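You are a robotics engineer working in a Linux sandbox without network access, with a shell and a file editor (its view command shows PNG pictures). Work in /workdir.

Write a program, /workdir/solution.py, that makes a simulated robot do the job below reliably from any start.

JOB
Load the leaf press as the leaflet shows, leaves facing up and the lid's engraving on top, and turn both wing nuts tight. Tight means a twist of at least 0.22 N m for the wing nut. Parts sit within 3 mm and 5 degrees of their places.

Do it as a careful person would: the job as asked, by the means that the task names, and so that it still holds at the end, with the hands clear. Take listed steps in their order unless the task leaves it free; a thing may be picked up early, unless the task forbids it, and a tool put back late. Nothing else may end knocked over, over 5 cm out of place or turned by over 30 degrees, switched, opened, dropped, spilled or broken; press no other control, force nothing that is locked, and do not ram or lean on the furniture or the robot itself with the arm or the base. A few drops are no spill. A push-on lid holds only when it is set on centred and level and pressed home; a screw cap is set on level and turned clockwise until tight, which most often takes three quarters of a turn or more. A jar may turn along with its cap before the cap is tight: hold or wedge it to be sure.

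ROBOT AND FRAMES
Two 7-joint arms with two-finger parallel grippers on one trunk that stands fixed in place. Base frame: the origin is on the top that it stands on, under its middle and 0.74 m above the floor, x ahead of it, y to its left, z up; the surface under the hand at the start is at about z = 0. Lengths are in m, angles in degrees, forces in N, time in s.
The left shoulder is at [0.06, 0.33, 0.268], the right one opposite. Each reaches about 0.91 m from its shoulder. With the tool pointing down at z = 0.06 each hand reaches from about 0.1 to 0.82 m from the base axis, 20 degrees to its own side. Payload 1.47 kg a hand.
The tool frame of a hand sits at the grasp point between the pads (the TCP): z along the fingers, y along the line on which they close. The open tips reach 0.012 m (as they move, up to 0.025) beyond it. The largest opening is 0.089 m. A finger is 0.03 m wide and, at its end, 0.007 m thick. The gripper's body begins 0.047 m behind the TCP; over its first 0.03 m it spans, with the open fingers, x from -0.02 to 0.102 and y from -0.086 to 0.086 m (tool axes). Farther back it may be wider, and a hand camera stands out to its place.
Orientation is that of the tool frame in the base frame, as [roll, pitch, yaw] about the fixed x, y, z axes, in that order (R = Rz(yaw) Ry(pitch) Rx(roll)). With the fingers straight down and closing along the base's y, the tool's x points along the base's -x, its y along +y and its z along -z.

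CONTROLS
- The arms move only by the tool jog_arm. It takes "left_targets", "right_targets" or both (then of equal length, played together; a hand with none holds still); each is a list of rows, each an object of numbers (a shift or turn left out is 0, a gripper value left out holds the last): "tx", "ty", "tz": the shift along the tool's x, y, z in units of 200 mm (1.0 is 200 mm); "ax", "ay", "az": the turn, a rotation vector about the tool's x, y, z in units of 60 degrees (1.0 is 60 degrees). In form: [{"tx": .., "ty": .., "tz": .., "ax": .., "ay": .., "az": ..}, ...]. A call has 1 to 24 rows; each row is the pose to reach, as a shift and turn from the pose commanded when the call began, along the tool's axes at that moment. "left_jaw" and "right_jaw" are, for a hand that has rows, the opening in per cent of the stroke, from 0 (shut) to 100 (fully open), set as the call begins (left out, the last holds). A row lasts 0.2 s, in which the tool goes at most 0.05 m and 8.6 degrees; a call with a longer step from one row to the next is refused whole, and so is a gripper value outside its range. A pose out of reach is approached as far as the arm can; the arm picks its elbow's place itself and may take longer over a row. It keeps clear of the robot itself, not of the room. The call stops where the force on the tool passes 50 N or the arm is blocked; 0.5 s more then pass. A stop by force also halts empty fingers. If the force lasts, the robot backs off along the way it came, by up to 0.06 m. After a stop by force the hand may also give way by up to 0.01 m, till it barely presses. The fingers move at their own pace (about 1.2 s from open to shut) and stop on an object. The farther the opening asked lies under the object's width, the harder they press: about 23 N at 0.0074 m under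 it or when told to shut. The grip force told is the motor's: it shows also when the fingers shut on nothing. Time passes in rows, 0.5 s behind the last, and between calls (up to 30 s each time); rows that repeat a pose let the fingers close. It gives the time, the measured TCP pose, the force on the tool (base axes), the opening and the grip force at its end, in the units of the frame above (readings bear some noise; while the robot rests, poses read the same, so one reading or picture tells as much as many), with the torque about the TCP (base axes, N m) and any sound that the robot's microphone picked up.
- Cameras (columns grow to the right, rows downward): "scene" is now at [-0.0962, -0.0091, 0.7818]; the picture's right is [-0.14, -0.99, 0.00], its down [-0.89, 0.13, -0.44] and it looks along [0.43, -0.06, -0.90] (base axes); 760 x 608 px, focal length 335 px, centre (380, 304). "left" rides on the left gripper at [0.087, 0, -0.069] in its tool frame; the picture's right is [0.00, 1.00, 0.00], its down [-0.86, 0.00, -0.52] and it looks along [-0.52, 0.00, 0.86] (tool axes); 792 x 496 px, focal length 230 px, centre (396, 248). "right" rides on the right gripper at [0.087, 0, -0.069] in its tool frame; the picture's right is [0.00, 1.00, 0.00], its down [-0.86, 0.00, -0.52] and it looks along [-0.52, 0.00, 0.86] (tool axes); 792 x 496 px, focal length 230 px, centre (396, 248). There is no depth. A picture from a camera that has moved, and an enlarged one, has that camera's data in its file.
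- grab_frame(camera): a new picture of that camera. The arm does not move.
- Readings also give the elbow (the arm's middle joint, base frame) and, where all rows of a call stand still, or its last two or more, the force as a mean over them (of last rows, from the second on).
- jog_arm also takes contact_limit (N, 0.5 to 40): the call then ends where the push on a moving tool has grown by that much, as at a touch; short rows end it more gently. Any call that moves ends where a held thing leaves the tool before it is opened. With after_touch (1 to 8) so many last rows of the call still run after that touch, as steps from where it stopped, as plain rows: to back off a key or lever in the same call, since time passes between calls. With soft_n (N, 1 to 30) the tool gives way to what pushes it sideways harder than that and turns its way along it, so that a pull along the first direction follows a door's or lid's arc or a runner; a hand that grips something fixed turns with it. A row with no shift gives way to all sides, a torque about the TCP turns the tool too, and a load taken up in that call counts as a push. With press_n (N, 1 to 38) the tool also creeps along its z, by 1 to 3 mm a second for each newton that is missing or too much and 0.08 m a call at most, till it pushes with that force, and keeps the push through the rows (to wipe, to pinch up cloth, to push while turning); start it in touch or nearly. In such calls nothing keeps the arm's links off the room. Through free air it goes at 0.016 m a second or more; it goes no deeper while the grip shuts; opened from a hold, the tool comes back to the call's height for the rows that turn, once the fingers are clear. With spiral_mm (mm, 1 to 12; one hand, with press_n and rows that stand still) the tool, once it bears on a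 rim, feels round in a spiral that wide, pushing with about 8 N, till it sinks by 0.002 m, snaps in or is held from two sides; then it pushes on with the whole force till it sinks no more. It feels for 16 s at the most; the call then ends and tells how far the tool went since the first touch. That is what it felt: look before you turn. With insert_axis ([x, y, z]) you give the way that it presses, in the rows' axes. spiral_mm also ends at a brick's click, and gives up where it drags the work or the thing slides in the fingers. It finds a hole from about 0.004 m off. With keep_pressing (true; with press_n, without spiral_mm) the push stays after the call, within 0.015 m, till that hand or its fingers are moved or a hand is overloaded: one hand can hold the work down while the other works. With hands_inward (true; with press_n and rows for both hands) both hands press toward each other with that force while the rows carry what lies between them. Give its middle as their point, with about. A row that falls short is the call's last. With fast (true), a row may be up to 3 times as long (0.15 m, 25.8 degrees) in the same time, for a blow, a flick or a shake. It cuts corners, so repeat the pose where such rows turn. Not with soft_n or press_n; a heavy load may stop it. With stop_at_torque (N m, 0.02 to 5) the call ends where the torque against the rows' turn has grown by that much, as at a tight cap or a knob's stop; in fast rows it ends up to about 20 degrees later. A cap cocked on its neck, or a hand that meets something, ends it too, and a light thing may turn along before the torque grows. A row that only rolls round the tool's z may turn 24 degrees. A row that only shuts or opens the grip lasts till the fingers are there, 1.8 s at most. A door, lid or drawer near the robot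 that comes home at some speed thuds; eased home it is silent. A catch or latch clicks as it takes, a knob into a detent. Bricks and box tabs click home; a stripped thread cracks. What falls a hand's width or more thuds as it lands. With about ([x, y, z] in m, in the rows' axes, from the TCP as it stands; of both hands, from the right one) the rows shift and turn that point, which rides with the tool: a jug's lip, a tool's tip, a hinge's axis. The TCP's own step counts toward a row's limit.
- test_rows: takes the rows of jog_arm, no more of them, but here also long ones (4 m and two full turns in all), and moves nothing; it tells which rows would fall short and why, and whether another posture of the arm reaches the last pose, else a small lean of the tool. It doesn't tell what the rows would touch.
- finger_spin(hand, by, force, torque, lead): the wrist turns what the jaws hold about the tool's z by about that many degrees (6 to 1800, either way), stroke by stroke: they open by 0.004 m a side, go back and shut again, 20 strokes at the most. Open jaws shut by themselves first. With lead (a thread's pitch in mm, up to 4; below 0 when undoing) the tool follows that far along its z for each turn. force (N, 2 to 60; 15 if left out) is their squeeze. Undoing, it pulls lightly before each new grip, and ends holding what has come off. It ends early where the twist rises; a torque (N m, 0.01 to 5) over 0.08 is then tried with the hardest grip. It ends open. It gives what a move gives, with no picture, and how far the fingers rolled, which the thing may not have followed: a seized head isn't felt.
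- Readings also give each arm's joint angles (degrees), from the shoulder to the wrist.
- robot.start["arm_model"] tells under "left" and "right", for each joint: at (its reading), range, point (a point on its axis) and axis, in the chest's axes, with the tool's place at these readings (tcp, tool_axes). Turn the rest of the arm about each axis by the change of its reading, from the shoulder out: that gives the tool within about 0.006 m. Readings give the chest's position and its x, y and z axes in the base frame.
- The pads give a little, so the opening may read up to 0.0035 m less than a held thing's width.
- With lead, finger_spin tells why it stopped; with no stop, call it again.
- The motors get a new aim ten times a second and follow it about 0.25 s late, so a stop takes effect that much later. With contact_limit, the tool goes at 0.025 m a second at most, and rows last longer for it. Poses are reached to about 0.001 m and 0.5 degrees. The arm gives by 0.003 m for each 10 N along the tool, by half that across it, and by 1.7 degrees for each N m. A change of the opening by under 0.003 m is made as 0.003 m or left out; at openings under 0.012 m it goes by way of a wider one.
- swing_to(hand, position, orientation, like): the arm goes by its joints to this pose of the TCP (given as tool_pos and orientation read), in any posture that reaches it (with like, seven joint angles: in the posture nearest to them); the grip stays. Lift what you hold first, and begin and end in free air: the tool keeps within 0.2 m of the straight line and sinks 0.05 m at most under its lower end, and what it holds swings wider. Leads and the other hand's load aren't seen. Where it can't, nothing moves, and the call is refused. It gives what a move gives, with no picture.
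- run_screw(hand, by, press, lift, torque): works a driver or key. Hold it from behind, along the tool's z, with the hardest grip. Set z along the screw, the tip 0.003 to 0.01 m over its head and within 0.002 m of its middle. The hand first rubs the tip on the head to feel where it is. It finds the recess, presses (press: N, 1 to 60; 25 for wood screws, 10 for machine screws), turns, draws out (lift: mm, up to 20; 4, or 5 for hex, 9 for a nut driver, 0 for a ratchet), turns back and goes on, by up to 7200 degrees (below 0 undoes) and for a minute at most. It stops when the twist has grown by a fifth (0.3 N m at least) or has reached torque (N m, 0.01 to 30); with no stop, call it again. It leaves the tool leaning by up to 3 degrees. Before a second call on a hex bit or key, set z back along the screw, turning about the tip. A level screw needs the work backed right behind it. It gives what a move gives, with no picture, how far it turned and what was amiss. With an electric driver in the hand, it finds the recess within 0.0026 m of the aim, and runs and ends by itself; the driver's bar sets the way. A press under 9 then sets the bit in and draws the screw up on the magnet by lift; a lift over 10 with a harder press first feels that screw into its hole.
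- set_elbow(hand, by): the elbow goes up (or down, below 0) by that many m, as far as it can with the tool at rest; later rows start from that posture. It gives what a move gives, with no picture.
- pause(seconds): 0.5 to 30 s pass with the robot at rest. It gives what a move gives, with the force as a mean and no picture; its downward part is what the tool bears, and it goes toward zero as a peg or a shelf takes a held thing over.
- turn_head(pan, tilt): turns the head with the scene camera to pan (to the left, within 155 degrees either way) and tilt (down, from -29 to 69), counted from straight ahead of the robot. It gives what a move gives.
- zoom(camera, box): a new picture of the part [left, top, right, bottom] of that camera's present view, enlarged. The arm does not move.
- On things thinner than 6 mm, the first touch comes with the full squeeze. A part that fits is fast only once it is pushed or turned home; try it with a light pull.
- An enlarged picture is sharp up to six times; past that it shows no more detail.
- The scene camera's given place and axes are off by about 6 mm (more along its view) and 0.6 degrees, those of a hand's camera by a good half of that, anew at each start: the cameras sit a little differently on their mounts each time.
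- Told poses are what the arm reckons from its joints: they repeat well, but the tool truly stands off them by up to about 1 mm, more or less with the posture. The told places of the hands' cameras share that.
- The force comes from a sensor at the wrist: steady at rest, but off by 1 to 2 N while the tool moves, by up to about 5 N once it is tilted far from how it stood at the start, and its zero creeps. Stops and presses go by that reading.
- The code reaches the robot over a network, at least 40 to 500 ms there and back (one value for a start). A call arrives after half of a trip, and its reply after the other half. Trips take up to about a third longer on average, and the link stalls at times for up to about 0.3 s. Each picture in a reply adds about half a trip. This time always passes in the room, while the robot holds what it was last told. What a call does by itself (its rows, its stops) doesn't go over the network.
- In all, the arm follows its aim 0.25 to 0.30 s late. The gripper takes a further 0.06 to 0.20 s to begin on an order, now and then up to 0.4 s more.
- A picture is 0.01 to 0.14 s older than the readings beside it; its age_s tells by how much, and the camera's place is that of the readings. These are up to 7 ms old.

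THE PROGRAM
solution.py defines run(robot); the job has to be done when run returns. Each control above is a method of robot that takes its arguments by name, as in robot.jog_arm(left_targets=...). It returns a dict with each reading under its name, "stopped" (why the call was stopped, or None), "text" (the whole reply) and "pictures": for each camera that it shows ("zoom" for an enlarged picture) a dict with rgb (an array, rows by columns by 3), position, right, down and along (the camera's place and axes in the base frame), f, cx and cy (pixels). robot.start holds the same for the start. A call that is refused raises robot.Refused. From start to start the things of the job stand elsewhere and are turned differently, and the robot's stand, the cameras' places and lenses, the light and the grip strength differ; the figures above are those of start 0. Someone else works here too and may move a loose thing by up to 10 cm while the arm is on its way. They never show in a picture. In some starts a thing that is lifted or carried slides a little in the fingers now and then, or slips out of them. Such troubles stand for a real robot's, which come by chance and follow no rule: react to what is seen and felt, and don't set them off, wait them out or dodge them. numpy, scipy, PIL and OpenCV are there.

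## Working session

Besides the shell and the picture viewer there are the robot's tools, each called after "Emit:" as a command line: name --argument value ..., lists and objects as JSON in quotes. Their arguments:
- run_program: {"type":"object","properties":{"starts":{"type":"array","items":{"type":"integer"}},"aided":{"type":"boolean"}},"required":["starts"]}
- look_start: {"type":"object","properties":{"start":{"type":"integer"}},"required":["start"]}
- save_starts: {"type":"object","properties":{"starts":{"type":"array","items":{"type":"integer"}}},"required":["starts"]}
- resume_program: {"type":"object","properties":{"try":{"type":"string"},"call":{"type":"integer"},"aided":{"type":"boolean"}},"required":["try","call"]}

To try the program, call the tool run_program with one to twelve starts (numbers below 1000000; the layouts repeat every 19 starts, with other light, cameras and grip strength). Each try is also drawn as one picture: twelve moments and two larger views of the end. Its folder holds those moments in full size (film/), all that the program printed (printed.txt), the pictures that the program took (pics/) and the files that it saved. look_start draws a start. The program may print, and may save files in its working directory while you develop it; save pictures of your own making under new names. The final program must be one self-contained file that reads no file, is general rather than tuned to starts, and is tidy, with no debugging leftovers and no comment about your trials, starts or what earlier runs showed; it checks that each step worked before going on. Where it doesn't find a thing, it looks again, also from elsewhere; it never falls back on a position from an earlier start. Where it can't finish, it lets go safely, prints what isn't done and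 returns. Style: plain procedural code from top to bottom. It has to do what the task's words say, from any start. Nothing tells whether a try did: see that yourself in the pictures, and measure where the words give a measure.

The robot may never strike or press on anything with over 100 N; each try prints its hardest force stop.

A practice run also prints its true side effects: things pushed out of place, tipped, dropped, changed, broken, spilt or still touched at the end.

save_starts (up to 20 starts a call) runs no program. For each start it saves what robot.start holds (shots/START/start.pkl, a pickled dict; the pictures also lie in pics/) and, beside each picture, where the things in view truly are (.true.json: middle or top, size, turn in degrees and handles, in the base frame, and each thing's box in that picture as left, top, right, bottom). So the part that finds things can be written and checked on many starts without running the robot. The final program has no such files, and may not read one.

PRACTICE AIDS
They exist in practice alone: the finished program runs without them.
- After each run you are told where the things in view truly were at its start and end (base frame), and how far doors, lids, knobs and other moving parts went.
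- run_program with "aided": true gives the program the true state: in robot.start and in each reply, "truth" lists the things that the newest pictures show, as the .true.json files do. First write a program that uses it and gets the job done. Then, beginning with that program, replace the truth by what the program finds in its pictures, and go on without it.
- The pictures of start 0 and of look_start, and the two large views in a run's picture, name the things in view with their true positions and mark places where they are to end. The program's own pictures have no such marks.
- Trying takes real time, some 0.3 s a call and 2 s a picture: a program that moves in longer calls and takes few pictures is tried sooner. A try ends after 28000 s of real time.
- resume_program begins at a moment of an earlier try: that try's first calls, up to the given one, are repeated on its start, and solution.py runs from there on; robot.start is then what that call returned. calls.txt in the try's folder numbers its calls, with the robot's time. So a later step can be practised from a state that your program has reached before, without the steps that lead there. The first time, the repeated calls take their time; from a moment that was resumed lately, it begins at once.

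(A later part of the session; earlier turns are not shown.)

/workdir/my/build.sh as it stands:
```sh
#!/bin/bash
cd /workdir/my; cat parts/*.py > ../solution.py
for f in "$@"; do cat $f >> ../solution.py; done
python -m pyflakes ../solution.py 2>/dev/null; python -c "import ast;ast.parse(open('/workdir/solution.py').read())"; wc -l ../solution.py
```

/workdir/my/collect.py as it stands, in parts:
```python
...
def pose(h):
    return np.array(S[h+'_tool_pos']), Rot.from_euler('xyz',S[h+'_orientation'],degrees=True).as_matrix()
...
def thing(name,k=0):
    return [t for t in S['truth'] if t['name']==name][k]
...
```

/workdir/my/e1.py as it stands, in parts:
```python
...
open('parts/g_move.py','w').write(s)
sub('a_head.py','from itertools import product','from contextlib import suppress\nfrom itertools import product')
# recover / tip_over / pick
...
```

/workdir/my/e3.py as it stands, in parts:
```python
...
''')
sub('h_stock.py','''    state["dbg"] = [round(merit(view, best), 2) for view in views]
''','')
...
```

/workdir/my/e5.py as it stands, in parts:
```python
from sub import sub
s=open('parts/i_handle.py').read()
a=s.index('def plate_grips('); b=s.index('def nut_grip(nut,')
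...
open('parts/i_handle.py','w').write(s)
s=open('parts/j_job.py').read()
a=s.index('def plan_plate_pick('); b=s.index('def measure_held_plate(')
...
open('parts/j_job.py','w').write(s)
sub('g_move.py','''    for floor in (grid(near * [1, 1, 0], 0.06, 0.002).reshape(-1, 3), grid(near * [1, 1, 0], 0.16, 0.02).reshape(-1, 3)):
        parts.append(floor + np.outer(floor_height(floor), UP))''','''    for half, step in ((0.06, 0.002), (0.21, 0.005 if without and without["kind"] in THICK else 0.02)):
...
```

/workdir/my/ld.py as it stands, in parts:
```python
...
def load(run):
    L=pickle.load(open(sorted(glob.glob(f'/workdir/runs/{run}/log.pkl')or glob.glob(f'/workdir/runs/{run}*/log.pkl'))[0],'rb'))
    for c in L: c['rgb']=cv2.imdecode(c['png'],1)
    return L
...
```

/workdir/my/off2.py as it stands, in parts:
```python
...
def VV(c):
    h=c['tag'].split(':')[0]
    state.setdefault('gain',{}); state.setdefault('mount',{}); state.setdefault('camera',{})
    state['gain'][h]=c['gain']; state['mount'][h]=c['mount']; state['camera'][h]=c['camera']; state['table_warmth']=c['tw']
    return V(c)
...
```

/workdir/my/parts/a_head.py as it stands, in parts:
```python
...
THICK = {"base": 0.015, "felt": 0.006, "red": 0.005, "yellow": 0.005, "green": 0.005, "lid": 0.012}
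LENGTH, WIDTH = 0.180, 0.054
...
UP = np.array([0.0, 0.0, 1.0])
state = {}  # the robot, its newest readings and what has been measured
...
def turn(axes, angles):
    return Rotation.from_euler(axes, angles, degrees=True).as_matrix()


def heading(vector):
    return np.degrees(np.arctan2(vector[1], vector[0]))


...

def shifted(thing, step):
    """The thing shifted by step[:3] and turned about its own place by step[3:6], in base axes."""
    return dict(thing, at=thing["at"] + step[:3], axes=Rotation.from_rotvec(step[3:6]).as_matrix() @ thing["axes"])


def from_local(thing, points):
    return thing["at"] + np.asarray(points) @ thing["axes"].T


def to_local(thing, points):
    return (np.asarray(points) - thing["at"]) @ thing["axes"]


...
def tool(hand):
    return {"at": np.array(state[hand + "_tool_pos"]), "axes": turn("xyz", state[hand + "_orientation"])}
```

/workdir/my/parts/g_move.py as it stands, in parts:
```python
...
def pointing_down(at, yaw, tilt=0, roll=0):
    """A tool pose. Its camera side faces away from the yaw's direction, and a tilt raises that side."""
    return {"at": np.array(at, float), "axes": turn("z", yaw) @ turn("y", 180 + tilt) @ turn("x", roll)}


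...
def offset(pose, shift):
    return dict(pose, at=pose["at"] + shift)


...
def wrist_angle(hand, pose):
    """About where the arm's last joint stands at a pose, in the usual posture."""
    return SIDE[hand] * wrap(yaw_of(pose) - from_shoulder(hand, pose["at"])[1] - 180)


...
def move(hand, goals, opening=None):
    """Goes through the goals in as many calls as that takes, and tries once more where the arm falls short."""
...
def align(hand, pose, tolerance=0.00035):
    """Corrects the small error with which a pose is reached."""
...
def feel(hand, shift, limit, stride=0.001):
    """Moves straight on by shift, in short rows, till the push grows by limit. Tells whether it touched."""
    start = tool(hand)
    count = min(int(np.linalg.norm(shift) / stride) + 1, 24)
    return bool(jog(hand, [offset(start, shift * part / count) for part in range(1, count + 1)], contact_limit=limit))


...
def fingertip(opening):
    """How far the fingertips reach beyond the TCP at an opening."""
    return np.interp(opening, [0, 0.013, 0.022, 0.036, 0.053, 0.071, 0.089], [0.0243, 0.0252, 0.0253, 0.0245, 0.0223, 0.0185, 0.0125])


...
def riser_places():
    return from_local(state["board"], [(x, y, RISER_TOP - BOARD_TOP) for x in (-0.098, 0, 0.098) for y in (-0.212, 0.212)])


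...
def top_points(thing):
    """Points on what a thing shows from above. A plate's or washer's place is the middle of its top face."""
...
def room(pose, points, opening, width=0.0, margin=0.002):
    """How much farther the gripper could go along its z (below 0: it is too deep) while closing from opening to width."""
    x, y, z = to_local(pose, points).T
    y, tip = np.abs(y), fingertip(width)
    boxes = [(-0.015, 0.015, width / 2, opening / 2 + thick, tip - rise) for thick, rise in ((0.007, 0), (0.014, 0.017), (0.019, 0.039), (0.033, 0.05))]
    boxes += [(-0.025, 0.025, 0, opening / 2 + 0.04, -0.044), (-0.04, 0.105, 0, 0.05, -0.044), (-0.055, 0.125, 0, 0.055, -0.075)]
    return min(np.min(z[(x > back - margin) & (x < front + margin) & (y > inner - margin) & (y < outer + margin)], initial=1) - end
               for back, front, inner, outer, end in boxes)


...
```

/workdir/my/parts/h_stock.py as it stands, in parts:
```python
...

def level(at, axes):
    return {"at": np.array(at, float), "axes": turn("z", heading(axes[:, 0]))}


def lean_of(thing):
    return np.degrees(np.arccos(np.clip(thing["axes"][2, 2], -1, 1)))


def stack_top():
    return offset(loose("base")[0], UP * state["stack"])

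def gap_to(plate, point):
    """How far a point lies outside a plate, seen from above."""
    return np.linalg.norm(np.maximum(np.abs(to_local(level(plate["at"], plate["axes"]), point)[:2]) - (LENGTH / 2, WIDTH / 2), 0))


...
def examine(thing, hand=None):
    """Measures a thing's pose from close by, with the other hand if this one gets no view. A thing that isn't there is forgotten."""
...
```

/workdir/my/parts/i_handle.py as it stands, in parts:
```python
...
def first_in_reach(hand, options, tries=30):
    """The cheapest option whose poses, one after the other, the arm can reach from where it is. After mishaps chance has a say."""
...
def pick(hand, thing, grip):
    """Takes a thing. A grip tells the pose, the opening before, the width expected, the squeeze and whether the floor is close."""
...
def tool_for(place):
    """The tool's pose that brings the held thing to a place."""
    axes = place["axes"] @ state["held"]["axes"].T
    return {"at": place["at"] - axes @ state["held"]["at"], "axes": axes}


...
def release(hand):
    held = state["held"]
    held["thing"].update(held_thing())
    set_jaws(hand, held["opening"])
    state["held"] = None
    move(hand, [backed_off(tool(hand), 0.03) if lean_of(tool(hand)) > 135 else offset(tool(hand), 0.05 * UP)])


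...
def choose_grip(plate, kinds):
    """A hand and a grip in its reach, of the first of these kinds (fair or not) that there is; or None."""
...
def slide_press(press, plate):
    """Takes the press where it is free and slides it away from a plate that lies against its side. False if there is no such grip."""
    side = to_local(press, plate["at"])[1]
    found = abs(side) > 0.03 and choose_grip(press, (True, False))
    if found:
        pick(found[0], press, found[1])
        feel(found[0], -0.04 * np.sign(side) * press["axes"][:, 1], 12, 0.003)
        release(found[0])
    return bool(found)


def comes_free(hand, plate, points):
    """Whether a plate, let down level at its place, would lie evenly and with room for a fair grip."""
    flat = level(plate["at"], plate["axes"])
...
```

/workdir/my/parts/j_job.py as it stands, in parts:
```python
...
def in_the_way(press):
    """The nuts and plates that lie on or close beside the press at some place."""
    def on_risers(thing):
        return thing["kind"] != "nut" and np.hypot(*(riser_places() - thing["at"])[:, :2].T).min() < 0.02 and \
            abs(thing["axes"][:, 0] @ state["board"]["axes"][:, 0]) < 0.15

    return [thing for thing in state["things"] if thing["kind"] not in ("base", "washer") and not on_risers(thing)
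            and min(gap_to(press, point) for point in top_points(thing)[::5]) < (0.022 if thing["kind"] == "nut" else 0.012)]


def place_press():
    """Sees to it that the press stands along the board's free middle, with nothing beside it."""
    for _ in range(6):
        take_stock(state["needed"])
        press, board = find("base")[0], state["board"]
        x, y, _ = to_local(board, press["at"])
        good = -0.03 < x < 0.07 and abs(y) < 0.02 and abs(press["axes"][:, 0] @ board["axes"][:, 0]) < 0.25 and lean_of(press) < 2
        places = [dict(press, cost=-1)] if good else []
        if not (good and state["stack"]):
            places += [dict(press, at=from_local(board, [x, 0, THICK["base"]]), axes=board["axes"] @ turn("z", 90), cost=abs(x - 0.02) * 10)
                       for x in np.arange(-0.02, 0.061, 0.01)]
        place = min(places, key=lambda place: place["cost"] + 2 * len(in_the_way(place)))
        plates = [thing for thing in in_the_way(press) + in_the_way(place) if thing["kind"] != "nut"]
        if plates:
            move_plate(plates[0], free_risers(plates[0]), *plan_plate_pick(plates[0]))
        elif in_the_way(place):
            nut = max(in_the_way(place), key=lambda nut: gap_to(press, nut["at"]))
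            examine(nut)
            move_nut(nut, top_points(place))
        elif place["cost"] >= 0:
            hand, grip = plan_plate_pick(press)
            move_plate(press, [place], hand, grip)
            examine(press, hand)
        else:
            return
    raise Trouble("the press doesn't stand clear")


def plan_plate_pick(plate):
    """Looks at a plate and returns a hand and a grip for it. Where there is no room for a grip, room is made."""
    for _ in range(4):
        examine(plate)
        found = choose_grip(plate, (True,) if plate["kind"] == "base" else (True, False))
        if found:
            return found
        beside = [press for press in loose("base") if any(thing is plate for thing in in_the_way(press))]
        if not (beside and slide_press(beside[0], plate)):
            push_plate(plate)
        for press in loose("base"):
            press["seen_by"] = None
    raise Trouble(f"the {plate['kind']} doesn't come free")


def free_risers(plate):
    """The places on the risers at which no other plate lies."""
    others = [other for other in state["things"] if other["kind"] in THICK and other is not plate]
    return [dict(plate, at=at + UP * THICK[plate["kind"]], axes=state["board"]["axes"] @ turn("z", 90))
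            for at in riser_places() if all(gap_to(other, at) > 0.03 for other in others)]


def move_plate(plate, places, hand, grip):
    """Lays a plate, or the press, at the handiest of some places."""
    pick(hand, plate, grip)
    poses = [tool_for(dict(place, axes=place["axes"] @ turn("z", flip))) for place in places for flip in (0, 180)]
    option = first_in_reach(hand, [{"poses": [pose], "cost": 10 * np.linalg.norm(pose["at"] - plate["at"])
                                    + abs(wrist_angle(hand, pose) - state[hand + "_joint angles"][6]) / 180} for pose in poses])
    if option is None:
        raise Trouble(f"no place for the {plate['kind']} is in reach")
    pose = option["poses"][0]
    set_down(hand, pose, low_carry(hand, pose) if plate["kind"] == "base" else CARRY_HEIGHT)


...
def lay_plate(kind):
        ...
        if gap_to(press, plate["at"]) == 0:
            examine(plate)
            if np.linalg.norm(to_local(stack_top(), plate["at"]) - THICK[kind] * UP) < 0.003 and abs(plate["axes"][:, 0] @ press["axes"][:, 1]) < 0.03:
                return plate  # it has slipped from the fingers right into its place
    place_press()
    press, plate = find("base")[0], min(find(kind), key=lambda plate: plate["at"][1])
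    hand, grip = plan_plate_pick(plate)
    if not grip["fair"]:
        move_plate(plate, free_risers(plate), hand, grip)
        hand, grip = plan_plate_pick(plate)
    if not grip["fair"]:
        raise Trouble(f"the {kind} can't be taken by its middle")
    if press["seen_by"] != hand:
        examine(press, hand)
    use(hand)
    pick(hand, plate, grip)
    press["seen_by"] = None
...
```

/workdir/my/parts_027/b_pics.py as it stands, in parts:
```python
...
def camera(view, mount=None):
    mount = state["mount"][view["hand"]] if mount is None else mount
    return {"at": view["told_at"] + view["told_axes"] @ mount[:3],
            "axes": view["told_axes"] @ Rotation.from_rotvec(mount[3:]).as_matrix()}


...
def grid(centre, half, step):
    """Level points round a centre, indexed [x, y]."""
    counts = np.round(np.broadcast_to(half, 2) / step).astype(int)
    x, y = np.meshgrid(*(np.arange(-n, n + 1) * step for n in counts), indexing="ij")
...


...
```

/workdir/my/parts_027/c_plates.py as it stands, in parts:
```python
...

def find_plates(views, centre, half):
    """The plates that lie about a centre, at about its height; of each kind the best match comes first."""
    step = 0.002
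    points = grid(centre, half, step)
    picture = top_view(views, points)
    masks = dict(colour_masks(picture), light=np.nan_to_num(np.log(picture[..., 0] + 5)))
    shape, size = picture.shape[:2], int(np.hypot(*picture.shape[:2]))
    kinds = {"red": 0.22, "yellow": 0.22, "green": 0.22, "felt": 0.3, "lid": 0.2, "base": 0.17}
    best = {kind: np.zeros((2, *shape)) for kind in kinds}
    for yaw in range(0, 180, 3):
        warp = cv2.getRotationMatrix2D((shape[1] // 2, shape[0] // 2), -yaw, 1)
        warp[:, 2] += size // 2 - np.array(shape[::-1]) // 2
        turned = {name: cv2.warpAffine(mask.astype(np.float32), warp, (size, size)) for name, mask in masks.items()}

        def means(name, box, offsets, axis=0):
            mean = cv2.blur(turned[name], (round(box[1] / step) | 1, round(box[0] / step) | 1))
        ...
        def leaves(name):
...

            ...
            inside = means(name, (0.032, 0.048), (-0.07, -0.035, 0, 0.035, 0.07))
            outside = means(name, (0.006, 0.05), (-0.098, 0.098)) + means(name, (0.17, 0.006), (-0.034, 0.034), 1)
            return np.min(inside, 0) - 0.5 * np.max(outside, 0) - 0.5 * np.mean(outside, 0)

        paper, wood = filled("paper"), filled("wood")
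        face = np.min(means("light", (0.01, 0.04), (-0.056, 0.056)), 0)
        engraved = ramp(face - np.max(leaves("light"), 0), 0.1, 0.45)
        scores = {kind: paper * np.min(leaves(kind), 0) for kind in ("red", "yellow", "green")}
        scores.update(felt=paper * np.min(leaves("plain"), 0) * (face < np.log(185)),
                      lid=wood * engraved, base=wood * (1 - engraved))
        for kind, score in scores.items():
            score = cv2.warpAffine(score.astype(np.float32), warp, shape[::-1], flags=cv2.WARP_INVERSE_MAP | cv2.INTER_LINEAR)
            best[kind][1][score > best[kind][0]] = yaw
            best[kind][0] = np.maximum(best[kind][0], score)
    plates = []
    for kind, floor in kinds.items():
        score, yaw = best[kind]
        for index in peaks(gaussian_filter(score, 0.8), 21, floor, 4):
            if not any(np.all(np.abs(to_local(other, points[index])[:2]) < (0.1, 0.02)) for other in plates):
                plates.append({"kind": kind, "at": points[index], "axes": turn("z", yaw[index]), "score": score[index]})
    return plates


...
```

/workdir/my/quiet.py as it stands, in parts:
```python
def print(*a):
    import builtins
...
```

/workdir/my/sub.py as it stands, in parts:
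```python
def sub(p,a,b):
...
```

Emit:
resume_program --try "031_start47" --call 233 --aided true

```text
start 47: the program ran to its end; ended at 615 s after 134 calls; force stops 0; side effects: none; picture: runs/032_start47/film.png
truly, at the start (base frame, m): press base middle [0.361, -0.146, 0.041], turned 178.0 degrees; felt pad middle [0.423, 0.087, 0.024], turned -90.0 degrees; red leaf blotter middle [0.325, -0.337, 0.024], turned -90.0 degrees; yellow leaf blotter middle [0.227, 0.087, 0.024], turned -90.0 degrees; green leaf blotter middle [0.423, -0.337, 0.024], turned -90.0 degrees; felt pad middle [0.227, -0.337, 0.024], turned -90.0 degrees; press lid middle [0.325, 0.087, 0.027], turned -90.0 degrees; steel washer middle [0.23, -0.099, 0.02], turned -90.0 degrees; steel washer middle [0.23, -0.151, 0.02], turned -90.0 degrees; wing nut middle [0.151, 0.045, 0.007], turned -4.0 degrees; wing nut middle [0.486, -0.114, 0.007], turned 118.0 degrees; leaf press leaflet middle [0.614, -0.125, 0.133], turned -90.0 degrees; letter n block middle [0.4, 0.218, 0.021], turned -84.0 degrees; teal project board middle [0.325, -0.125, 0.011], turned -90.0 degrees; letter y block middle [0.325, 0.218, 0.021], turned -84.0 degrees; letter o block middle [0.4, 0.28, 0.021], turned -95.0 degrees
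truly, at the end (base frame, m): press base middle [0.351, -0.124, 0.041], turned -91.0 degrees; felt pad middle [0.423, 0.087, 0.024], turned -90.0 degrees; red leaf blotter middle [0.325, -0.337, 0.024], turned -90.0 degrees; yellow leaf blotter middle [0.227, 0.087, 0.024], turned -90.0 degrees; green leaf blotter middle [0.423, -0.337, 0.024], turned -90.0 degrees; felt pad middle [0.284, -0.107, 0.012], turned -91.0 degrees; press lid middle [0.325, 0.087, 0.027], turned -90.0 degrees; steel washer middle [0.23, -0.099, 0.02], turned -90.0 degrees; steel washer middle [0.23, -0.151, 0.02], turned -90.0 degrees; wing nut middle [0.151, 0.045, 0.007], turned -4.0 degrees; wing nut middle [0.487, -0.115, 0.006], turned 118.0 degrees; teal project board middle [0.325, -0.125, 0.011], turned -90.0 degrees; leaf press leaflet middle [0.614, -0.125, 0.133], turned -90.0 degrees; iron chase middle [0.335, 0.41, 0.023], turned -90.0 degrees; locking bar middle [0.207, 0.41, 0.023], turned 0.0 degrees; blue project board middle [0.325, 0.41, 0.005], turned -90.0 degrees
[0.2839, -0.1067, 0.0346] [-1.2, -0.9, 4.2] [-0.08, -0.15, -0.08]
[0.2842, -0.1063, 0.0343] [-1.0, -2.2, 6.7] [-0.08, -0.3, -0.14]
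0.068 0.0676 4 True 4.2 tip z 23.7 [0.2, -0.1, 0.1]
0.068 0.0676 6 True 6.7 tip z 23.2 [0.1, 0.2, 0.2]
0.068 0.0676 7 True 6.8 tip z 23.3 [-0.5, 0.3, 0.5]
0.068 0.0676 8 True 8.6 tip z 15.8 [0.3, 0.5, 0.1]
0.068 0.0676 9 True 9.0 tip z 16.2 [0.6, 0.1, 1.0]
0.068 0.0676 10 True 11.1 tip z 16.0 [0.3, 0.5, 0.4]
0.068 0.0676 11 True 11.4 tip z 16.2 [-0.4, -0.1, 0.7]
0.068 0.0676 12 True 12.5 tip z 15.9 [-0.1, 0.3, 0.7]
0.068 0.0676 14 True 14.3 tip z 8.9 [-0.4, 0.0, 0.5]
0.068 0.0676 16 True 16.6 tip z 9.0 [-0.8, 0.4, 0.9]
0.03 0.0295 4 True 4.9 tip z 23.6 [0.0, 0.3, 0.2]
0.03 0.0295 6 True 6.2 tip z 21.4 [-0.1, -0.2, 0.1]
0.03 0.0295 7 True 6.9 tip z 16.2 [-0.5, 0.2, 0.2]
0.03 0.0295 8 True 8.3 tip z 16.0 [-0.1, -0.2, 0.4]
0.03 0.0295 9 True 9.0 tip z 15.8 [-0.1, 0.0, 0.5]
0.03 0.0295 10 True 10.5 tip z 16.2 [0.0, 0.1, 0.4]
0.03 0.0295 11 True 11.4 tip z 15.8 [0.0, 0.4, 0.2]
0.03 0.0295 12 True 12.8 tip z 8.8 [0.0, -0.1, 0.1]
0.03 0.0295 14 True 13.8 tip z 8.8 [0.1, -0.2, 0.5]
0.03 0.0295 16 True 16.3 tip z 9.0 [0.2, 0.4, 0.1]
```

```bash
cd /workdir/my; cat > exp.py <<'E'
def _main(robot):
    state.update(robot.start,robot=robot); h='right'
    move(h,[offset(tool(h),0.08*UP)])
    b=np.array([0.3535,-0.1935,0.073])
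    def probe(p,o,tag):
        hi=0.073+fingertip(o)+0.004
        move(h,[offset(tool(h),UP*(hi-tool(h)['at'][2])),dict(p,at=np.r_[p['at'][:2],hi])],o); align(h,dict(p,at=np.r_[p['at'][:2],hi]),0.0005)
        t=feel(h,-0.05*UP,3,0.002)
        print(o,tag,t,'rise',round((0.073-tool(h)['at'][2]+fingertip(o))*1e3,1))
    for o in (0.068,0.03):
      for d in (11,14,17,20,24,28,33,38):
        probe(pointing_down([b[0]+0.003+d/1000+o/2,b[1],0],90),o,f'd {d}')
    o=0.068
    for x in (-20,-16,-12,-8,8,12,16,20):
        probe(pointing_down([b[0]+0.003+0.009+o/2,b[1]+(x+3*np.sign(x))/1000,0],90),o,f'd 9 x {x}')
    move(h,[offset(tool(h),0.08*UP)])
E
./build.sh dev.py exp.py
```

```text
2044 ../solution.py
```

Emit:
resume_program --try "031_start47" --call 233 --aided true

```text
start 47: the program ran to its end; ended at 598 s after 89 calls; force stops 0; side effects: none; picture: runs/033_start47/film.png
truly, at the start (base frame, m): press base middle [0.361, -0.146, 0.041], turned 178.0 degrees; felt pad middle [0.423, 0.087, 0.024], turned -90.0 degrees; red leaf blotter middle [0.325, -0.337, 0.024], turned -90.0 degrees; yellow leaf blotter middle [0.227, 0.087, 0.024], turned -90.0 degrees; green leaf blotter middle [0.423, -0.337, 0.024], turned -90.0 degrees; felt pad middle [0.227, -0.337, 0.024], turned -90.0 degrees; press lid middle [0.325, 0.087, 0.027], turned -90.0 degrees; steel washer middle [0.23, -0.099, 0.02], turned -90.0 degrees; steel washer middle [0.23, -0.151, 0.02], turned -90.0 degrees; wing nut middle [0.151, 0.045, 0.007], turned -4.0 degrees; wing nut middle [0.486, -0.114, 0.007], turned 118.0 degrees; leaf press leaflet middle [0.614, -0.125, 0.133], turned -90.0 degrees; letter n block middle [0.4, 0.218, 0.021], turned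 -84.0 degrees; teal project board middle [0.325, -0.125, 0.011], turned -90.0 degrees; letter y block middle [0.325, 0.218, 0.021], turned -84.0 degrees; letter o block middle [0.4, 0.28, 0.021], turned -95.0 degrees
truly, at the end (base frame, m): press base middle [0.353, -0.125, 0.041], turned -90.0 degrees; felt pad middle [0.423, 0.087, 0.024], turned -90.0 degrees; red leaf blotter middle [0.325, -0.337, 0.024], turned -90.0 degrees; yellow leaf blotter middle [0.227, 0.087, 0.024], turned -90.0 degrees; green leaf blotter middle [0.423, -0.337, 0.024], turned -90.0 degrees; felt pad middle [0.284, -0.107, 0.012], turned -91.0 degrees; press lid middle [0.325, 0.087, 0.027], turned -90.0 degrees; steel washer middle [0.23, -0.099, 0.02], turned -90.0 degrees; steel washer middle [0.23, -0.151, 0.02], turned -90.0 degrees; wing nut middle [0.151, 0.045, 0.007], turned -4.0 degrees; wing nut middle [0.487, -0.115, 0.006], turned 118.0 degrees; teal project board middle [0.325, -0.125, 0.011], turned -90.0 degrees; leaf press leaflet middle [0.614, -0.125, 0.133], turned -90.0 degrees; iron chase middle [0.335, 0.41, 0.023], turned -90.0 degrees; locking bar middle [0.207, 0.41, 0.023], turned 0.0 degrees; blue project board middle [0.325, 0.41, 0.005], turned -90.0 degrees
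0.068 d 11 True rise 7.4
0.068 d 14 True rise 40.5
0.068 d 17 False rise 45.2
0.068 d 20 False rise 45.9
0.068 d 24 False rise 45.9
0.068 d 28 False rise 46.5
0.068 d 33 False rise 45.8
0.068 d 38 False rise 45.1
0.03 d 11 True rise 7.6
0.03 d 14 True rise 41.9
0.03 d 17 False rise 45.9
0.03 d 20 False rise 46.1
0.03 d 24 False rise 46.2
0.03 d 28 False rise 45.6
0.03 d 33 False rise 45.7
0.03 d 38 False rise 46.0
0.068 d 9 x -20 False rise 45.9
0.068 d 9 x -16 False rise 46.3
0.068 d 9 x -12 True rise 40.3
0.068 d 9 x -8 True rise 14.1
0.068 d 9 x 8 True rise 39.9
0.068 d 9 x 12 False rise 45.6
0.068 d 9 x 16 False rise 46.1
0.068 d 9 x 20 False rise 46.7
```

```bash
cd /workdir/my; cp -r parts parts_031; cat sub.py; python - <<'E'
from sub import sub
sub('g_move.py','''    boxes = [(-0.015, 0.015, width / 2, opening / 2 + thick, tip - rise) for thick, rise in ((0.007, 0), (0.014, 0.017), (0.019, 0.039), (0.033, 0.05))]
''','''    finger = ((0.015, 0.007, 0), (0.008, 0.0125, 0.0075), (0.015, 0.014, 0.017), (0.015, 0.019, 0.039), (0.015, 0.033, 0.05))
    boxes = [(-half, half, width / 2, opening / 2 + thick, tip - rise) for half, thick, rise in finger]
''')
sub('i_handle.py','''    side = to_local(press, plate["at"])[1]
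    found = abs(side) > 0.03 and choose_grip(press, (True, False))
    if found:
        pick(found[0], press, found[1])
        feel(found[0], -0.04 * np.sign(side) * press["axes"][:, 1], 12, 0.003)
        release(found[0])
    return bool(found)
''','''    side = to_local(press, plate["at"])[1]
    found = abs(side) > 0.03 and choose_grip(press, (True, False))
    if found:
        hand, grip = found
        pick(hand, press, grip)
        move(hand, [offset(tool(hand), 0.002 * UP)])
        feel(hand, -0.04 * np.sign(side) * press["axes"][:, 1], 12, 0.003)
        feel(hand, -0.006 * UP, 3)
        release(hand)
    return bool(found)
''')
sub('j_job.py','''def free_risers(plate):
    """The places on the risers at which no other plate lies."""
    others = [other for other in state["things"] if other["kind"] in THICK and other is not plate]
    return [dict(plate, at=at + UP * THICK[plate["kind"]], axes=state["board"]["axes"] @ turn("z", 90))
            for at in riser_places() if all(gap_to(other, at) > 0.03 for other in others)]
''','''def free_places(plate, press):
    """The places on the risers, and beside the press at some place, at which a plate would lie clear of the other things."""
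    points = np.vstack([top_points(thing)[::5] for thing in [*state["things"], press] if thing is not plate])
    spots = [(at, 0, 0.005) for at in riser_places()]
    spots += [(from_local(state["board"], [x, 0, 0]), 4, 0.026) for x in np.arange(-0.05, 0.111, 0.01)]
    places = [(dict(plate, at=at + UP * THICK[plate["kind"]], axes=state["board"]["axes"] @ turn("z", 90), cost=cost), gap) for at, cost, gap in spots]
    return [place for place, gap in places if gap_to(place, points).min() > gap]
''')
sub('h_stock.py','''def gap_to(plate, point):
    """How far a point lies outside a plate, seen from above."""
    return np.linalg.norm(np.maximum(np.abs(to_local(level(plate["at"], plate["axes"]), point)[:2]) - (LENGTH / 2, WIDTH / 2), 0))
''','''def gap_to(plate, points):
    """How far points lie outside a plate, seen from above."""
    beyond = np.abs(to_local(level(plate["at"], plate["axes"]), points)[..., :2]) - (LENGTH / 2, WIDTH / 2)
    return np.linalg.norm(np.maximum(beyond, 0), axis=-1)
''')
sub('j_job.py','''min(gap_to(press, point) for point in top_points(thing)[::5])''','''gap_to(press, top_points(thing)).min()''')
sub('j_job.py','''move_plate(plates[0], free_risers(plates[0]), *plan_plate_pick(plates[0]))''','''move_plate(plates[0], free_places(plates[0], place), *plan_plate_pick(plates[0]))''')
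sub('j_job.py','''move_plate(plate, free_risers(plate), hand, grip)''','''move_plate(plate, free_places(plate, press), hand, grip)''')
sub('j_job.py','''    poses = [tool_for(dict(place, axes=place["axes"] @ turn("z", flip))) for place in places for flip in (0, 180)]
    option = first_in_reach(hand, [{"poses": [pose], "cost": 10 * np.linalg.norm(pose["at"] - plate["at"])
                                    + abs(wrist_angle(hand, pose) - state[hand + "_joint angles"][6]) / 180} for pose in poses])
''','''    poses = [(tool_for(dict(place, axes=place["axes"] @ turn("z", flip))), place["cost"]) for place in places for flip in (0, 180)]
    option = first_in_reach(hand, [{"poses": [pose], "cost": cost + 10 * np.linalg.norm(pose["at"] - plate["at"])
                                    + abs(wrist_angle(hand, pose) - state[hand + "_joint angles"][6]) / 180} for pose, cost in poses])
''')
sub('j_job.py','''    for _ in range(4):
        examine(plate)
        found = choose_grip''','''    for _ in range(6):
        examine(plate)
        found = choose_grip''')
E
python t8.py 031_start53:312 031_start53:320 031_start54:440 031_start55:150 ; cd ../runs;  . ../my/fn.sh; R=031; t 53 296 345; t 54 420 460; t 55 130 170; t 40 1079 1130
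```

```text
def sub(p,a,b):
    p='/workdir/my/parts/'+p; s=open(p).read(); assert s.count(a)==1,(p,a,s.count(a)); open(p,'w').write(s.replace(a,b))
 297 449.3 = pick r red [ 0.1 -0. 15.3] yaw -96 lean 0 o 0.054 g 17.8
 300 454.4 DROPPED red row 12/17 [ 295. -136. 115.]
 300 454.4 !! load_layer dropped
 304 462.9 > load_layer 2
 312 469.1 = sightings red 
 322 484.3 = sightings red [298, -207, 26]:0.26
 334 509.4 !! examine the red isn't where it was
 337 518.4 > load_layer 2
 345 524.5 = sightings red 
 422 746.8 DROPPED green hover [323. -89. 86.]
 422 746.8 !! load_layer dropped
 428 758.5 > load_layer 4
 436 765.4 = sightings green 
 446 783.5 = sightings green 
 456 801.5 = sightings green [318, -85, 60]:0.45
 132 214.8 = pick r felt [ 0.2 0. 16.9] yaw -269 lean 0 o 0.0504 g 2.2
 136 225.1 DROPPED felt row 19/21 [ 368. -312. 94.]
 136 225.1 !! load_layer dropped
 142 234.6 > load_layer 1
 150 239.9 = sightings felt [443, -71, 27]:0.95 [441, -90, 60]:0.91
 160 254.6 = sightings felt [444, -71, 27]:0.98 [441, -76, 60]:0.84
 170 268.6 = sightings felt [353, -330, 60]:0.31
1079 1925.6 DROPPED felt hover [347. -54. 86.]
1079 1925.6 !! load_layer dropped
1085 1934.8 > load_layer 5
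1093 1941.1 = sightings felt [349, -73, 60]:0.48 [342, -72, 27]:0.37
1107 1968.8 = fit_leaning [345. -74. 45.] lean 1 merit [0.45, 0.94, 1.09]
1107 1968.8 = examine ? felt [345. -73.6 44.9] yaw 90.1 lean 1.1 | err [-0. 0.4] yaw 0.1 tilt 0 z [0.024, 0.03]
1120 1997.4 = fit_leaning [345. -74. 45.] lean 1 merit [0.46, 0.99, 0.95]
1120 1997.4 = examine ? felt [345.4 -73.6 44.9] yaw 90.1 lean 0.9 | err [0.4 0.4] yaw 0.1 tilt 0 z [0.024, 0.03]
1120 1997.4 > slide_press base felt
1120 1997.4 = slide_press False
1120 1997.4 > push_plate felt
1120 1997.4 = pushes right 0 {}
1120 1997.4 = pushes left 0 {}
1120 1997.4 !! push_plate neither hand can get at the felt
1123 2010.7 > load_layer 5
```

View /workdir/my/m.png

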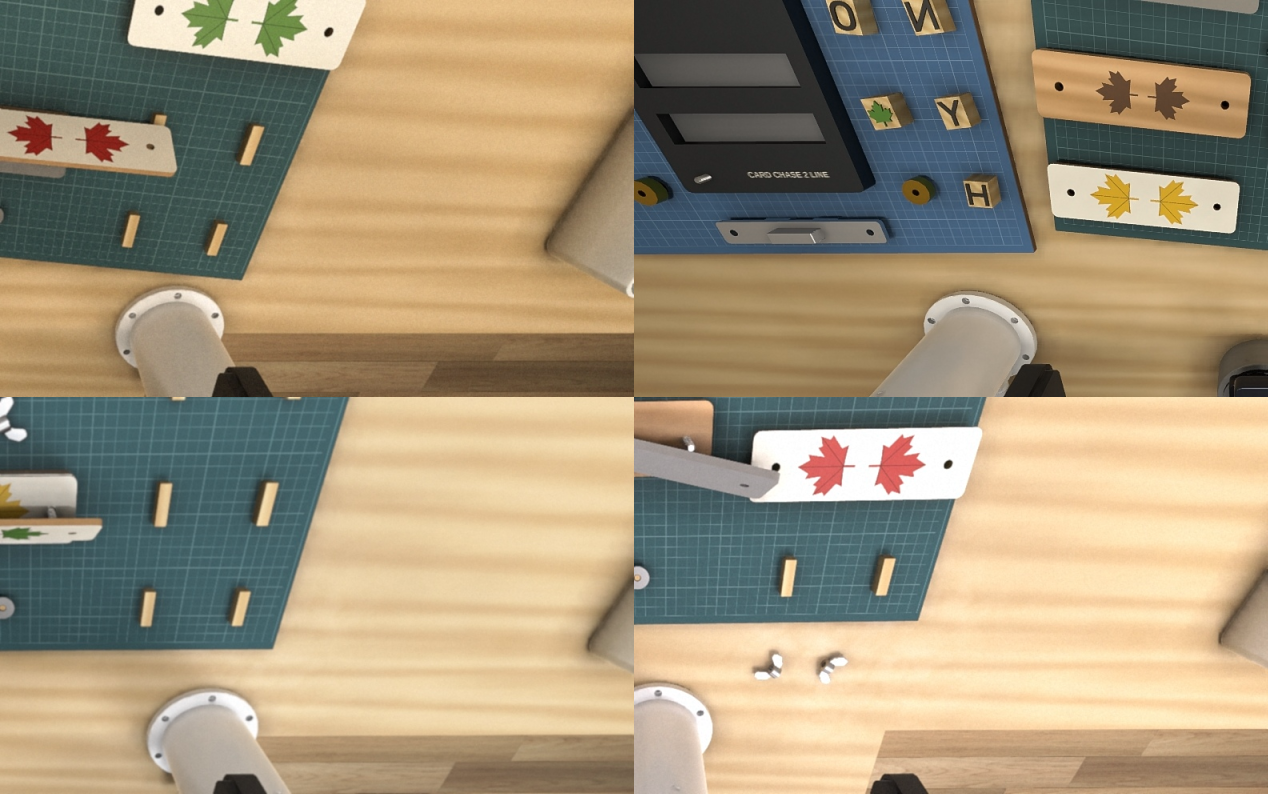

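```bash
cd /workdir/my; python - <<'E'
from sub import sub
sub('c_plates.py','''def find_plates(views, centre, half):
    """The plates that lie about a centre, at about its height; of each kind the best match comes first."""
    step = 0.002
    points = grid(centre, half, step)
''','''def find_plates(views, plane, half):
    """The plates that lie about in a plane, by the faces that they show; of each kind the best match comes first."""
    step = 0.002
    points = from_local(plane, grid(np.zeros(3), half, step))
''')
sub('c_plates.py','''"felt": 0.3, "lid": 0.2, "base": 0.17}''','''"felt": 0.3, "blank": 0.3, "lid": 0.2, "base": 0.17}''')
sub('c_plates.py','''        scores.update(felt=paper * np.min(leaves("plain"), 0) * (face < np.log(185)),
                      lid=wood * engraved, base=wood * (1 - engraved))
''','''        plain, bright = paper * np.min(leaves("plain"), 0), face > np.log(185)
        scores.update(felt=plain * ~bright, blank=plain * bright, lid=wood * engraved, base=wood * (1 - engraved))
''')
sub('c_plates.py','''"axes": turn("z", yaw[index]), "score"''','''"axes": plane["axes"] @ turn("z", yaw[index]), "score"''')
sub('a_head.py','''def shifted(thing, step):''','''def level(at, axes=np.eye(3)):
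    return {"at": np.array(at, float), "axes": turn("z", heading(axes[:, 0]))}


def lean_of(thing):
    return np.degrees(np.arccos(np.clip(thing["axes"][2, 2], -1, 1)))


def shifted(thing, step):''')
sub('h_stock.py','''def level(at, axes):
    return {"at": np.array(at, float), "axes": turn("z", heading(axes[:, 0]))}


def lean_of(thing):
    return np.degrees(np.arccos(np.clip(thing["axes"][2, 2], -1, 1)))


''','')
E
sed -i 's/\(level([^()]*\(([^()]*)[^()]*\)*\), np.eye(3))/\1)/' parts/h_stock.py; grep -n "level(" parts/h_stock.py | cut -c1-200; cat off.py | head -40
cat > t44.py <<'E'
from off2 import *
for run,a,b in (('031_start39',235,300),('031_start50',362,420),('031_start52',252,310),('031_start53',300,400),('031_start54',422,520),('031_start55',136,220),('031_start40',1079,1100)):
    L=[c for c in load(run) if a<c['call']<b]
    print(run)
    for i,c in enumerate(L[:-4]):
        if 'grab' in c['tag'] and all('zoom' in d['tag'] and d['call']==c['call']+k+1 for k,d in enumerate(L[i+1:i+5])):
            vs=[VV(d) for d in L[i:i+5]]; eye=camera(vs[0])['at']
            T=c['truth']; p=[t for t in T if t['name']=='press base'][0]; odd=[t for t in T if t['tilt']>40 and ('blot' in t['name'] or 'felt' in t['name'])]
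            if not odd: print('  no truth'); continue
            o=odd[0]; out=[]
            if o['tilt']>100:
                for h in (0.022,0.06):
                    out+=[(h,q['kind'],np.round((q['at']-o['centre'])*1e3).astype(int).tolist(),round(float(q['score']),2)) for q in find_plates(vs,level([0.3,o['centre'][1],h]),(0.24,0.3)) if q['kind']=='blank' or np.linalg.norm(q['at']-o['centre'])<0.04]
            else:
                top=level(np.r_[p['centre'][:2],o['foot_top_z'][0]],turn('z',p['yaw']))
                for s in (-1,1):
                    pl={'at':from_local(top,[0,0.014*s,0.025]),'axes':top['axes']@turn('x',-60*s)}
                    cs=pl['axes'][:,2]@(eye-pl['at'])/np.linalg.norm(eye-pl['at'])
                    out+=[(s,round(float(cs),2),q['kind'],np.round((q['at']-o['centre'])*1e3).astype(int).tolist(),round(float(q['score']),2)) for q in find_plates(vs,pl,(0.22,0.06))]
            print('  ',c['call'],np.round(eye,2),o['name'][:5],o['tilt'],out)
E
python t44.py
```

```text
27:    beyond = np.abs(to_local(level(plate["at"], plate["axes"]), points)[..., :2]) - (LENGTH / 2, WIDTH / 2)
48:    best = (0.3, level(state["board"]["at"] * [1, 1, 0] + [0.17, 0, 0]))
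50:        frame = level(state["board"]["at"] * [1, 1, 0] + [0.21, 0, 0], turn("z", yaw))
191:                fits += [fit_level([view], dict(found, at=along_ray(camera(view)["at"], found["at"], height)), outline(LENGTH, WIDTH),
248:    found = fit_level(views, found[0], rim, (0.0015, 0.0008))
289:        state.update(board=board, turning_line=board["at"][0] + 0.03, leaflet=level(board["at"] * [1, 1, 0] + [0.17, 0, 0]))
import sys,glob,time
from ld import *
src=''.join(open(f).read() for f in sorted(glob.glob('/workdir/my/parts/*.py')))
exec(compile(src,'sol','exec'))
def setup(L):
    state.update(gain={h:np.ones(3) for h in SIDE},camera={h:np.array([.0868,0,-.0695]) for h in SIDE},mount={h:np.zeros(6) for h in SIDE})
    for h in SIDE:
        cs=[c for c in L if c['tag']==h+':survey']
        if cs: balance_colours(V(cs[0]))
def V(c):
    state.update({k:v for k,v in c['S'].items()}); v=make_view(c['tag'].split(':')[0],c); v['tag']=c['tag']; v['S']=c['S']; return v
def u8(p): return np.clip(np.nan_to_num(p),0,255).astype('u1')
import pickle
def cal(s):
    L=load(f'013_start{s}'); setup(L); M=pickle.load(open('/workdir/my/mounts.pkl','rb'))
    for h in SIDE: state['mount'][h]=M[s,h]
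    return L
def nutsets(s):
    L=cal(s); T=[t for t in L[0]['all'] if t['name']=='wing nut']
    vs=[V(c) for c in L if c['tag'].endswith('z:nut')]
    for k in(0,3):
        g=vs[k:k+3]
        yield g,min(T,key=lambda t:np.linalg.norm(project(g[0],np.array(t['centre']))-[396,248]))
031_start39
   245 [ 0.42 -0.23  0.46] red l 154 [(0.022, 'felt', [-12, 0, -1], 0.46)]
   255 [ 0.42 -0.07  0.46] red l 154 [(0.022, 'felt', [-12, -2, -1], 0.46)]
   265 [ 0.27 -0.19  0.42] red l 154 [(0.022, 'blank', [0, -2, -1], 0.36)]
   275 [ 0.24 -0.11  0.42] red l 154 []
   285 [ 0.36 -0.34  0.42] red l 154 [(0.022, 'felt', [-10, 0, -1], 0.48), (0.022, 'felt', [26, 4, -1], 0.33)]
   293 [ 0.42 -0.23  0.46] red l 154 [(0.022, 'felt', [-12, 0, -1], 0.45)]
031_start50
   372 [ 0.43 -0.14  0.46] yello 145 []
   382 [0.42 0.03 0.46] yello 145 []
   392 [ 0.27 -0.09  0.42] yello 145 [(0.022, 'blank', [2, -2, -5], 0.33)]
   402 [ 0.24 -0.02  0.42] yello 145 []
   412 [ 0.37 -0.25  0.42] yello 145 []
031_start52
   262 [ 0.42 -0.15  0.47] red l 157 [(0.022, 'blank', [0, 0, 0], 0.35)]
   272 [0.42 0.01 0.46] red l 157 [(0.022, 'blank', [2, 0, 0], 0.34)]
   282 [ 0.27 -0.1   0.43] red l 157 [(0.022, 'blank', [0, -2, 0], 0.42)]
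   292 [ 0.24 -0.03  0.42] red l 157 []
   302 [ 0.36 -0.25  0.42] red l 157 [(0.022, 'blank', [0, 0, 0], 0.37)]
031_start53
   308 [ 0.42 -0.15  0.46] red l 62 [(-1, 0.18, 'felt', [-20, 85, -1], 0.65), (-1, 0.18, 'base', [-6, 6, 37], 0.27), (1, 0.72, 'red', [2, -1, -6], 0.34)]
   318 [0.42 0.01 0.46] red l 62 [(-1, 0.21, 'felt', [-19, 95, -1], 0.58), (-1, 0.21, 'base', [-6, 12, 37], 0.23), (1, 0.66, 'red', [1, -7, -6], 0.56)]
   341 [ 0.42 -0.15  0.46] red l 62 [(-1, 0.18, 'felt', [-21, 86, -3], 0.66), (-1, 0.18, 'base', [-6, 6, 37], 0.27), (1, 0.72, 'red', [2, -1, -6], 0.34)]
   351 [0.42 0.01 0.46] red l 62 [(-1, 0.21, 'felt', [-18, 95, 1], 0.58), (-1, 0.21, 'base', [-6, 12, 37], 0.24), (1, 0.66, 'red', [1, -7, -6], 0.53)]
   373 [ 0.42 -0.15  0.46] red l 62 [(-1, 0.18, 'felt', [-20, 85, -1], 0.65), (-1, 0.18, 'base', [-6, 6, 37], 0.27), (1, 0.72, 'red', [2, -1, -6], 0.34)]
   393 [ 0.42 -0.15  0.46] red l 62 [(-1, 0.18, 'felt', [-21, 86, -3], 0.65), (-1, 0.18, 'base', [-8, 4, 35], 0.28), (1, 0.72, 'red', [2, -1, -6], 0.33)]
031_start54
   432 [ 0.42 -0.12  0.45] green 63 [(-1, 0.66, 'yellow', [28, 14, -9], 0.61), (1, 0.24, 'green', [-1, 2, 7], 0.79), (1, 0.24, 'base', [13, -2, 31], 0.33)]
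   442 [0.42 0.05 0.47] green 63 [(-1, 0.64, 'yellow', [27, 20, -7], 0.58), (1, 0.24, 'green', [-6, 6, -2], 0.35), (1, 0.24, 'base', [12, 8, 29], 0.29)]
   452 [ 0.27 -0.08  0.42] green 63 [(-1, 0.32, 'green', [-3, 2, 45], 0.55), (-1, 0.32, 'felt', [31, 14, -14], 0.64), (-1, 0.32, 'base', [16, 0, 12], 0.2), (1, 0.6, 'green', [-5, 4, 0], 0.74)]
   472 [ 0.42 -0.11  0.45] green 63 [(-1, 0.66, 'yellow', [28, 14, -9], 0.65), (1, 0.25, 'green', [-2, 4, 5], 0.78), (1, 0.25, 'base', [13, -2, 31], 0.33)]
   482 [0.42 0.05 0.47] green 63 [(-1, 0.64, 'yellow', [27, 20, -7], 0.55), (1, 0.24, 'green', [-5, 8, 0], 0.41), (1, 0.24, 'base', [12, 10, 29], 0.28)]
   492 [ 0.27 -0.07  0.42] green 63 [(-1, 0.33, 'green', [-2, 2, 43], 0.57), (-1, 0.33, 'felt', [32, 14, -16], 0.63), (-1, 0.33, 'base', [19, 0, 7], 0.2), (1, 0.59, 'green', [-5, 4, 0], 0.72)]
   511 [ 0.42 -0.12  0.46] green 63 [(-1, 0.66, 'yellow', [28, 14, -9], 0.62), (1, 0.25, 'green', [-3, 2, 3], 0.73), (1, 0.25, 'base', [12, 0, 29], 0.34)]
031_start55
   146 [ 0.42 -0.32  0.45] felt  64 [(-1, 0.36, 'felt', [-2, -4, -2], 0.44), (-1, 0.36, 'base', [6, 120, 15], 0.18), (1, 0.57, 'base', [28, 50, -7], 0.41)]
   156 [ 0.42 -0.17  0.46] felt  64 [(-1, 0.34, 'felt', [-2, -2, -2], 0.33), (1, 0.56, 'felt', [10, 6, 26], 0.32), (1, 0.56, 'base', [29, 46, -9], 0.4), (1, 0.56, 'base', [9, 174, 22], 0.34)]
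   166 [ 0.27 -0.29  0.41] felt  64 [(-1, 0.68, 'felt', [-5, -82, -9], 0.36)]
   184 [ 0.42 -0.32  0.45] felt  64 [(-1, 0.36, 'felt', [-3, -8, -4], 0.44), (1, 0.57, 'base', [28, 50, -7], 0.41)]
   194 [ 0.42 -0.17  0.46] felt  64 [(-1, 0.34, 'felt', [-2, -2, -2], 0.32), (1, 0.56, 'felt', [10, 6, 26], 0.32), (1, 0.56, 'base', [29, 46, -9], 0.4), (1, 0.56, 'base', [8, 174, 24], 0.33)]
   204 [ 0.27 -0.29  0.41] felt  64 [(-1, 0.69, 'felt', [-5, -82, -9], 0.37)]
031_start40
   1089 [ 0.42 -0.11  0.45] felt  57 [(-1, 0.62, 'felt', [1, -13, 10], 0.34), (1, 0.3, 'felt', [-13, -17, 17], 0.36)]
```

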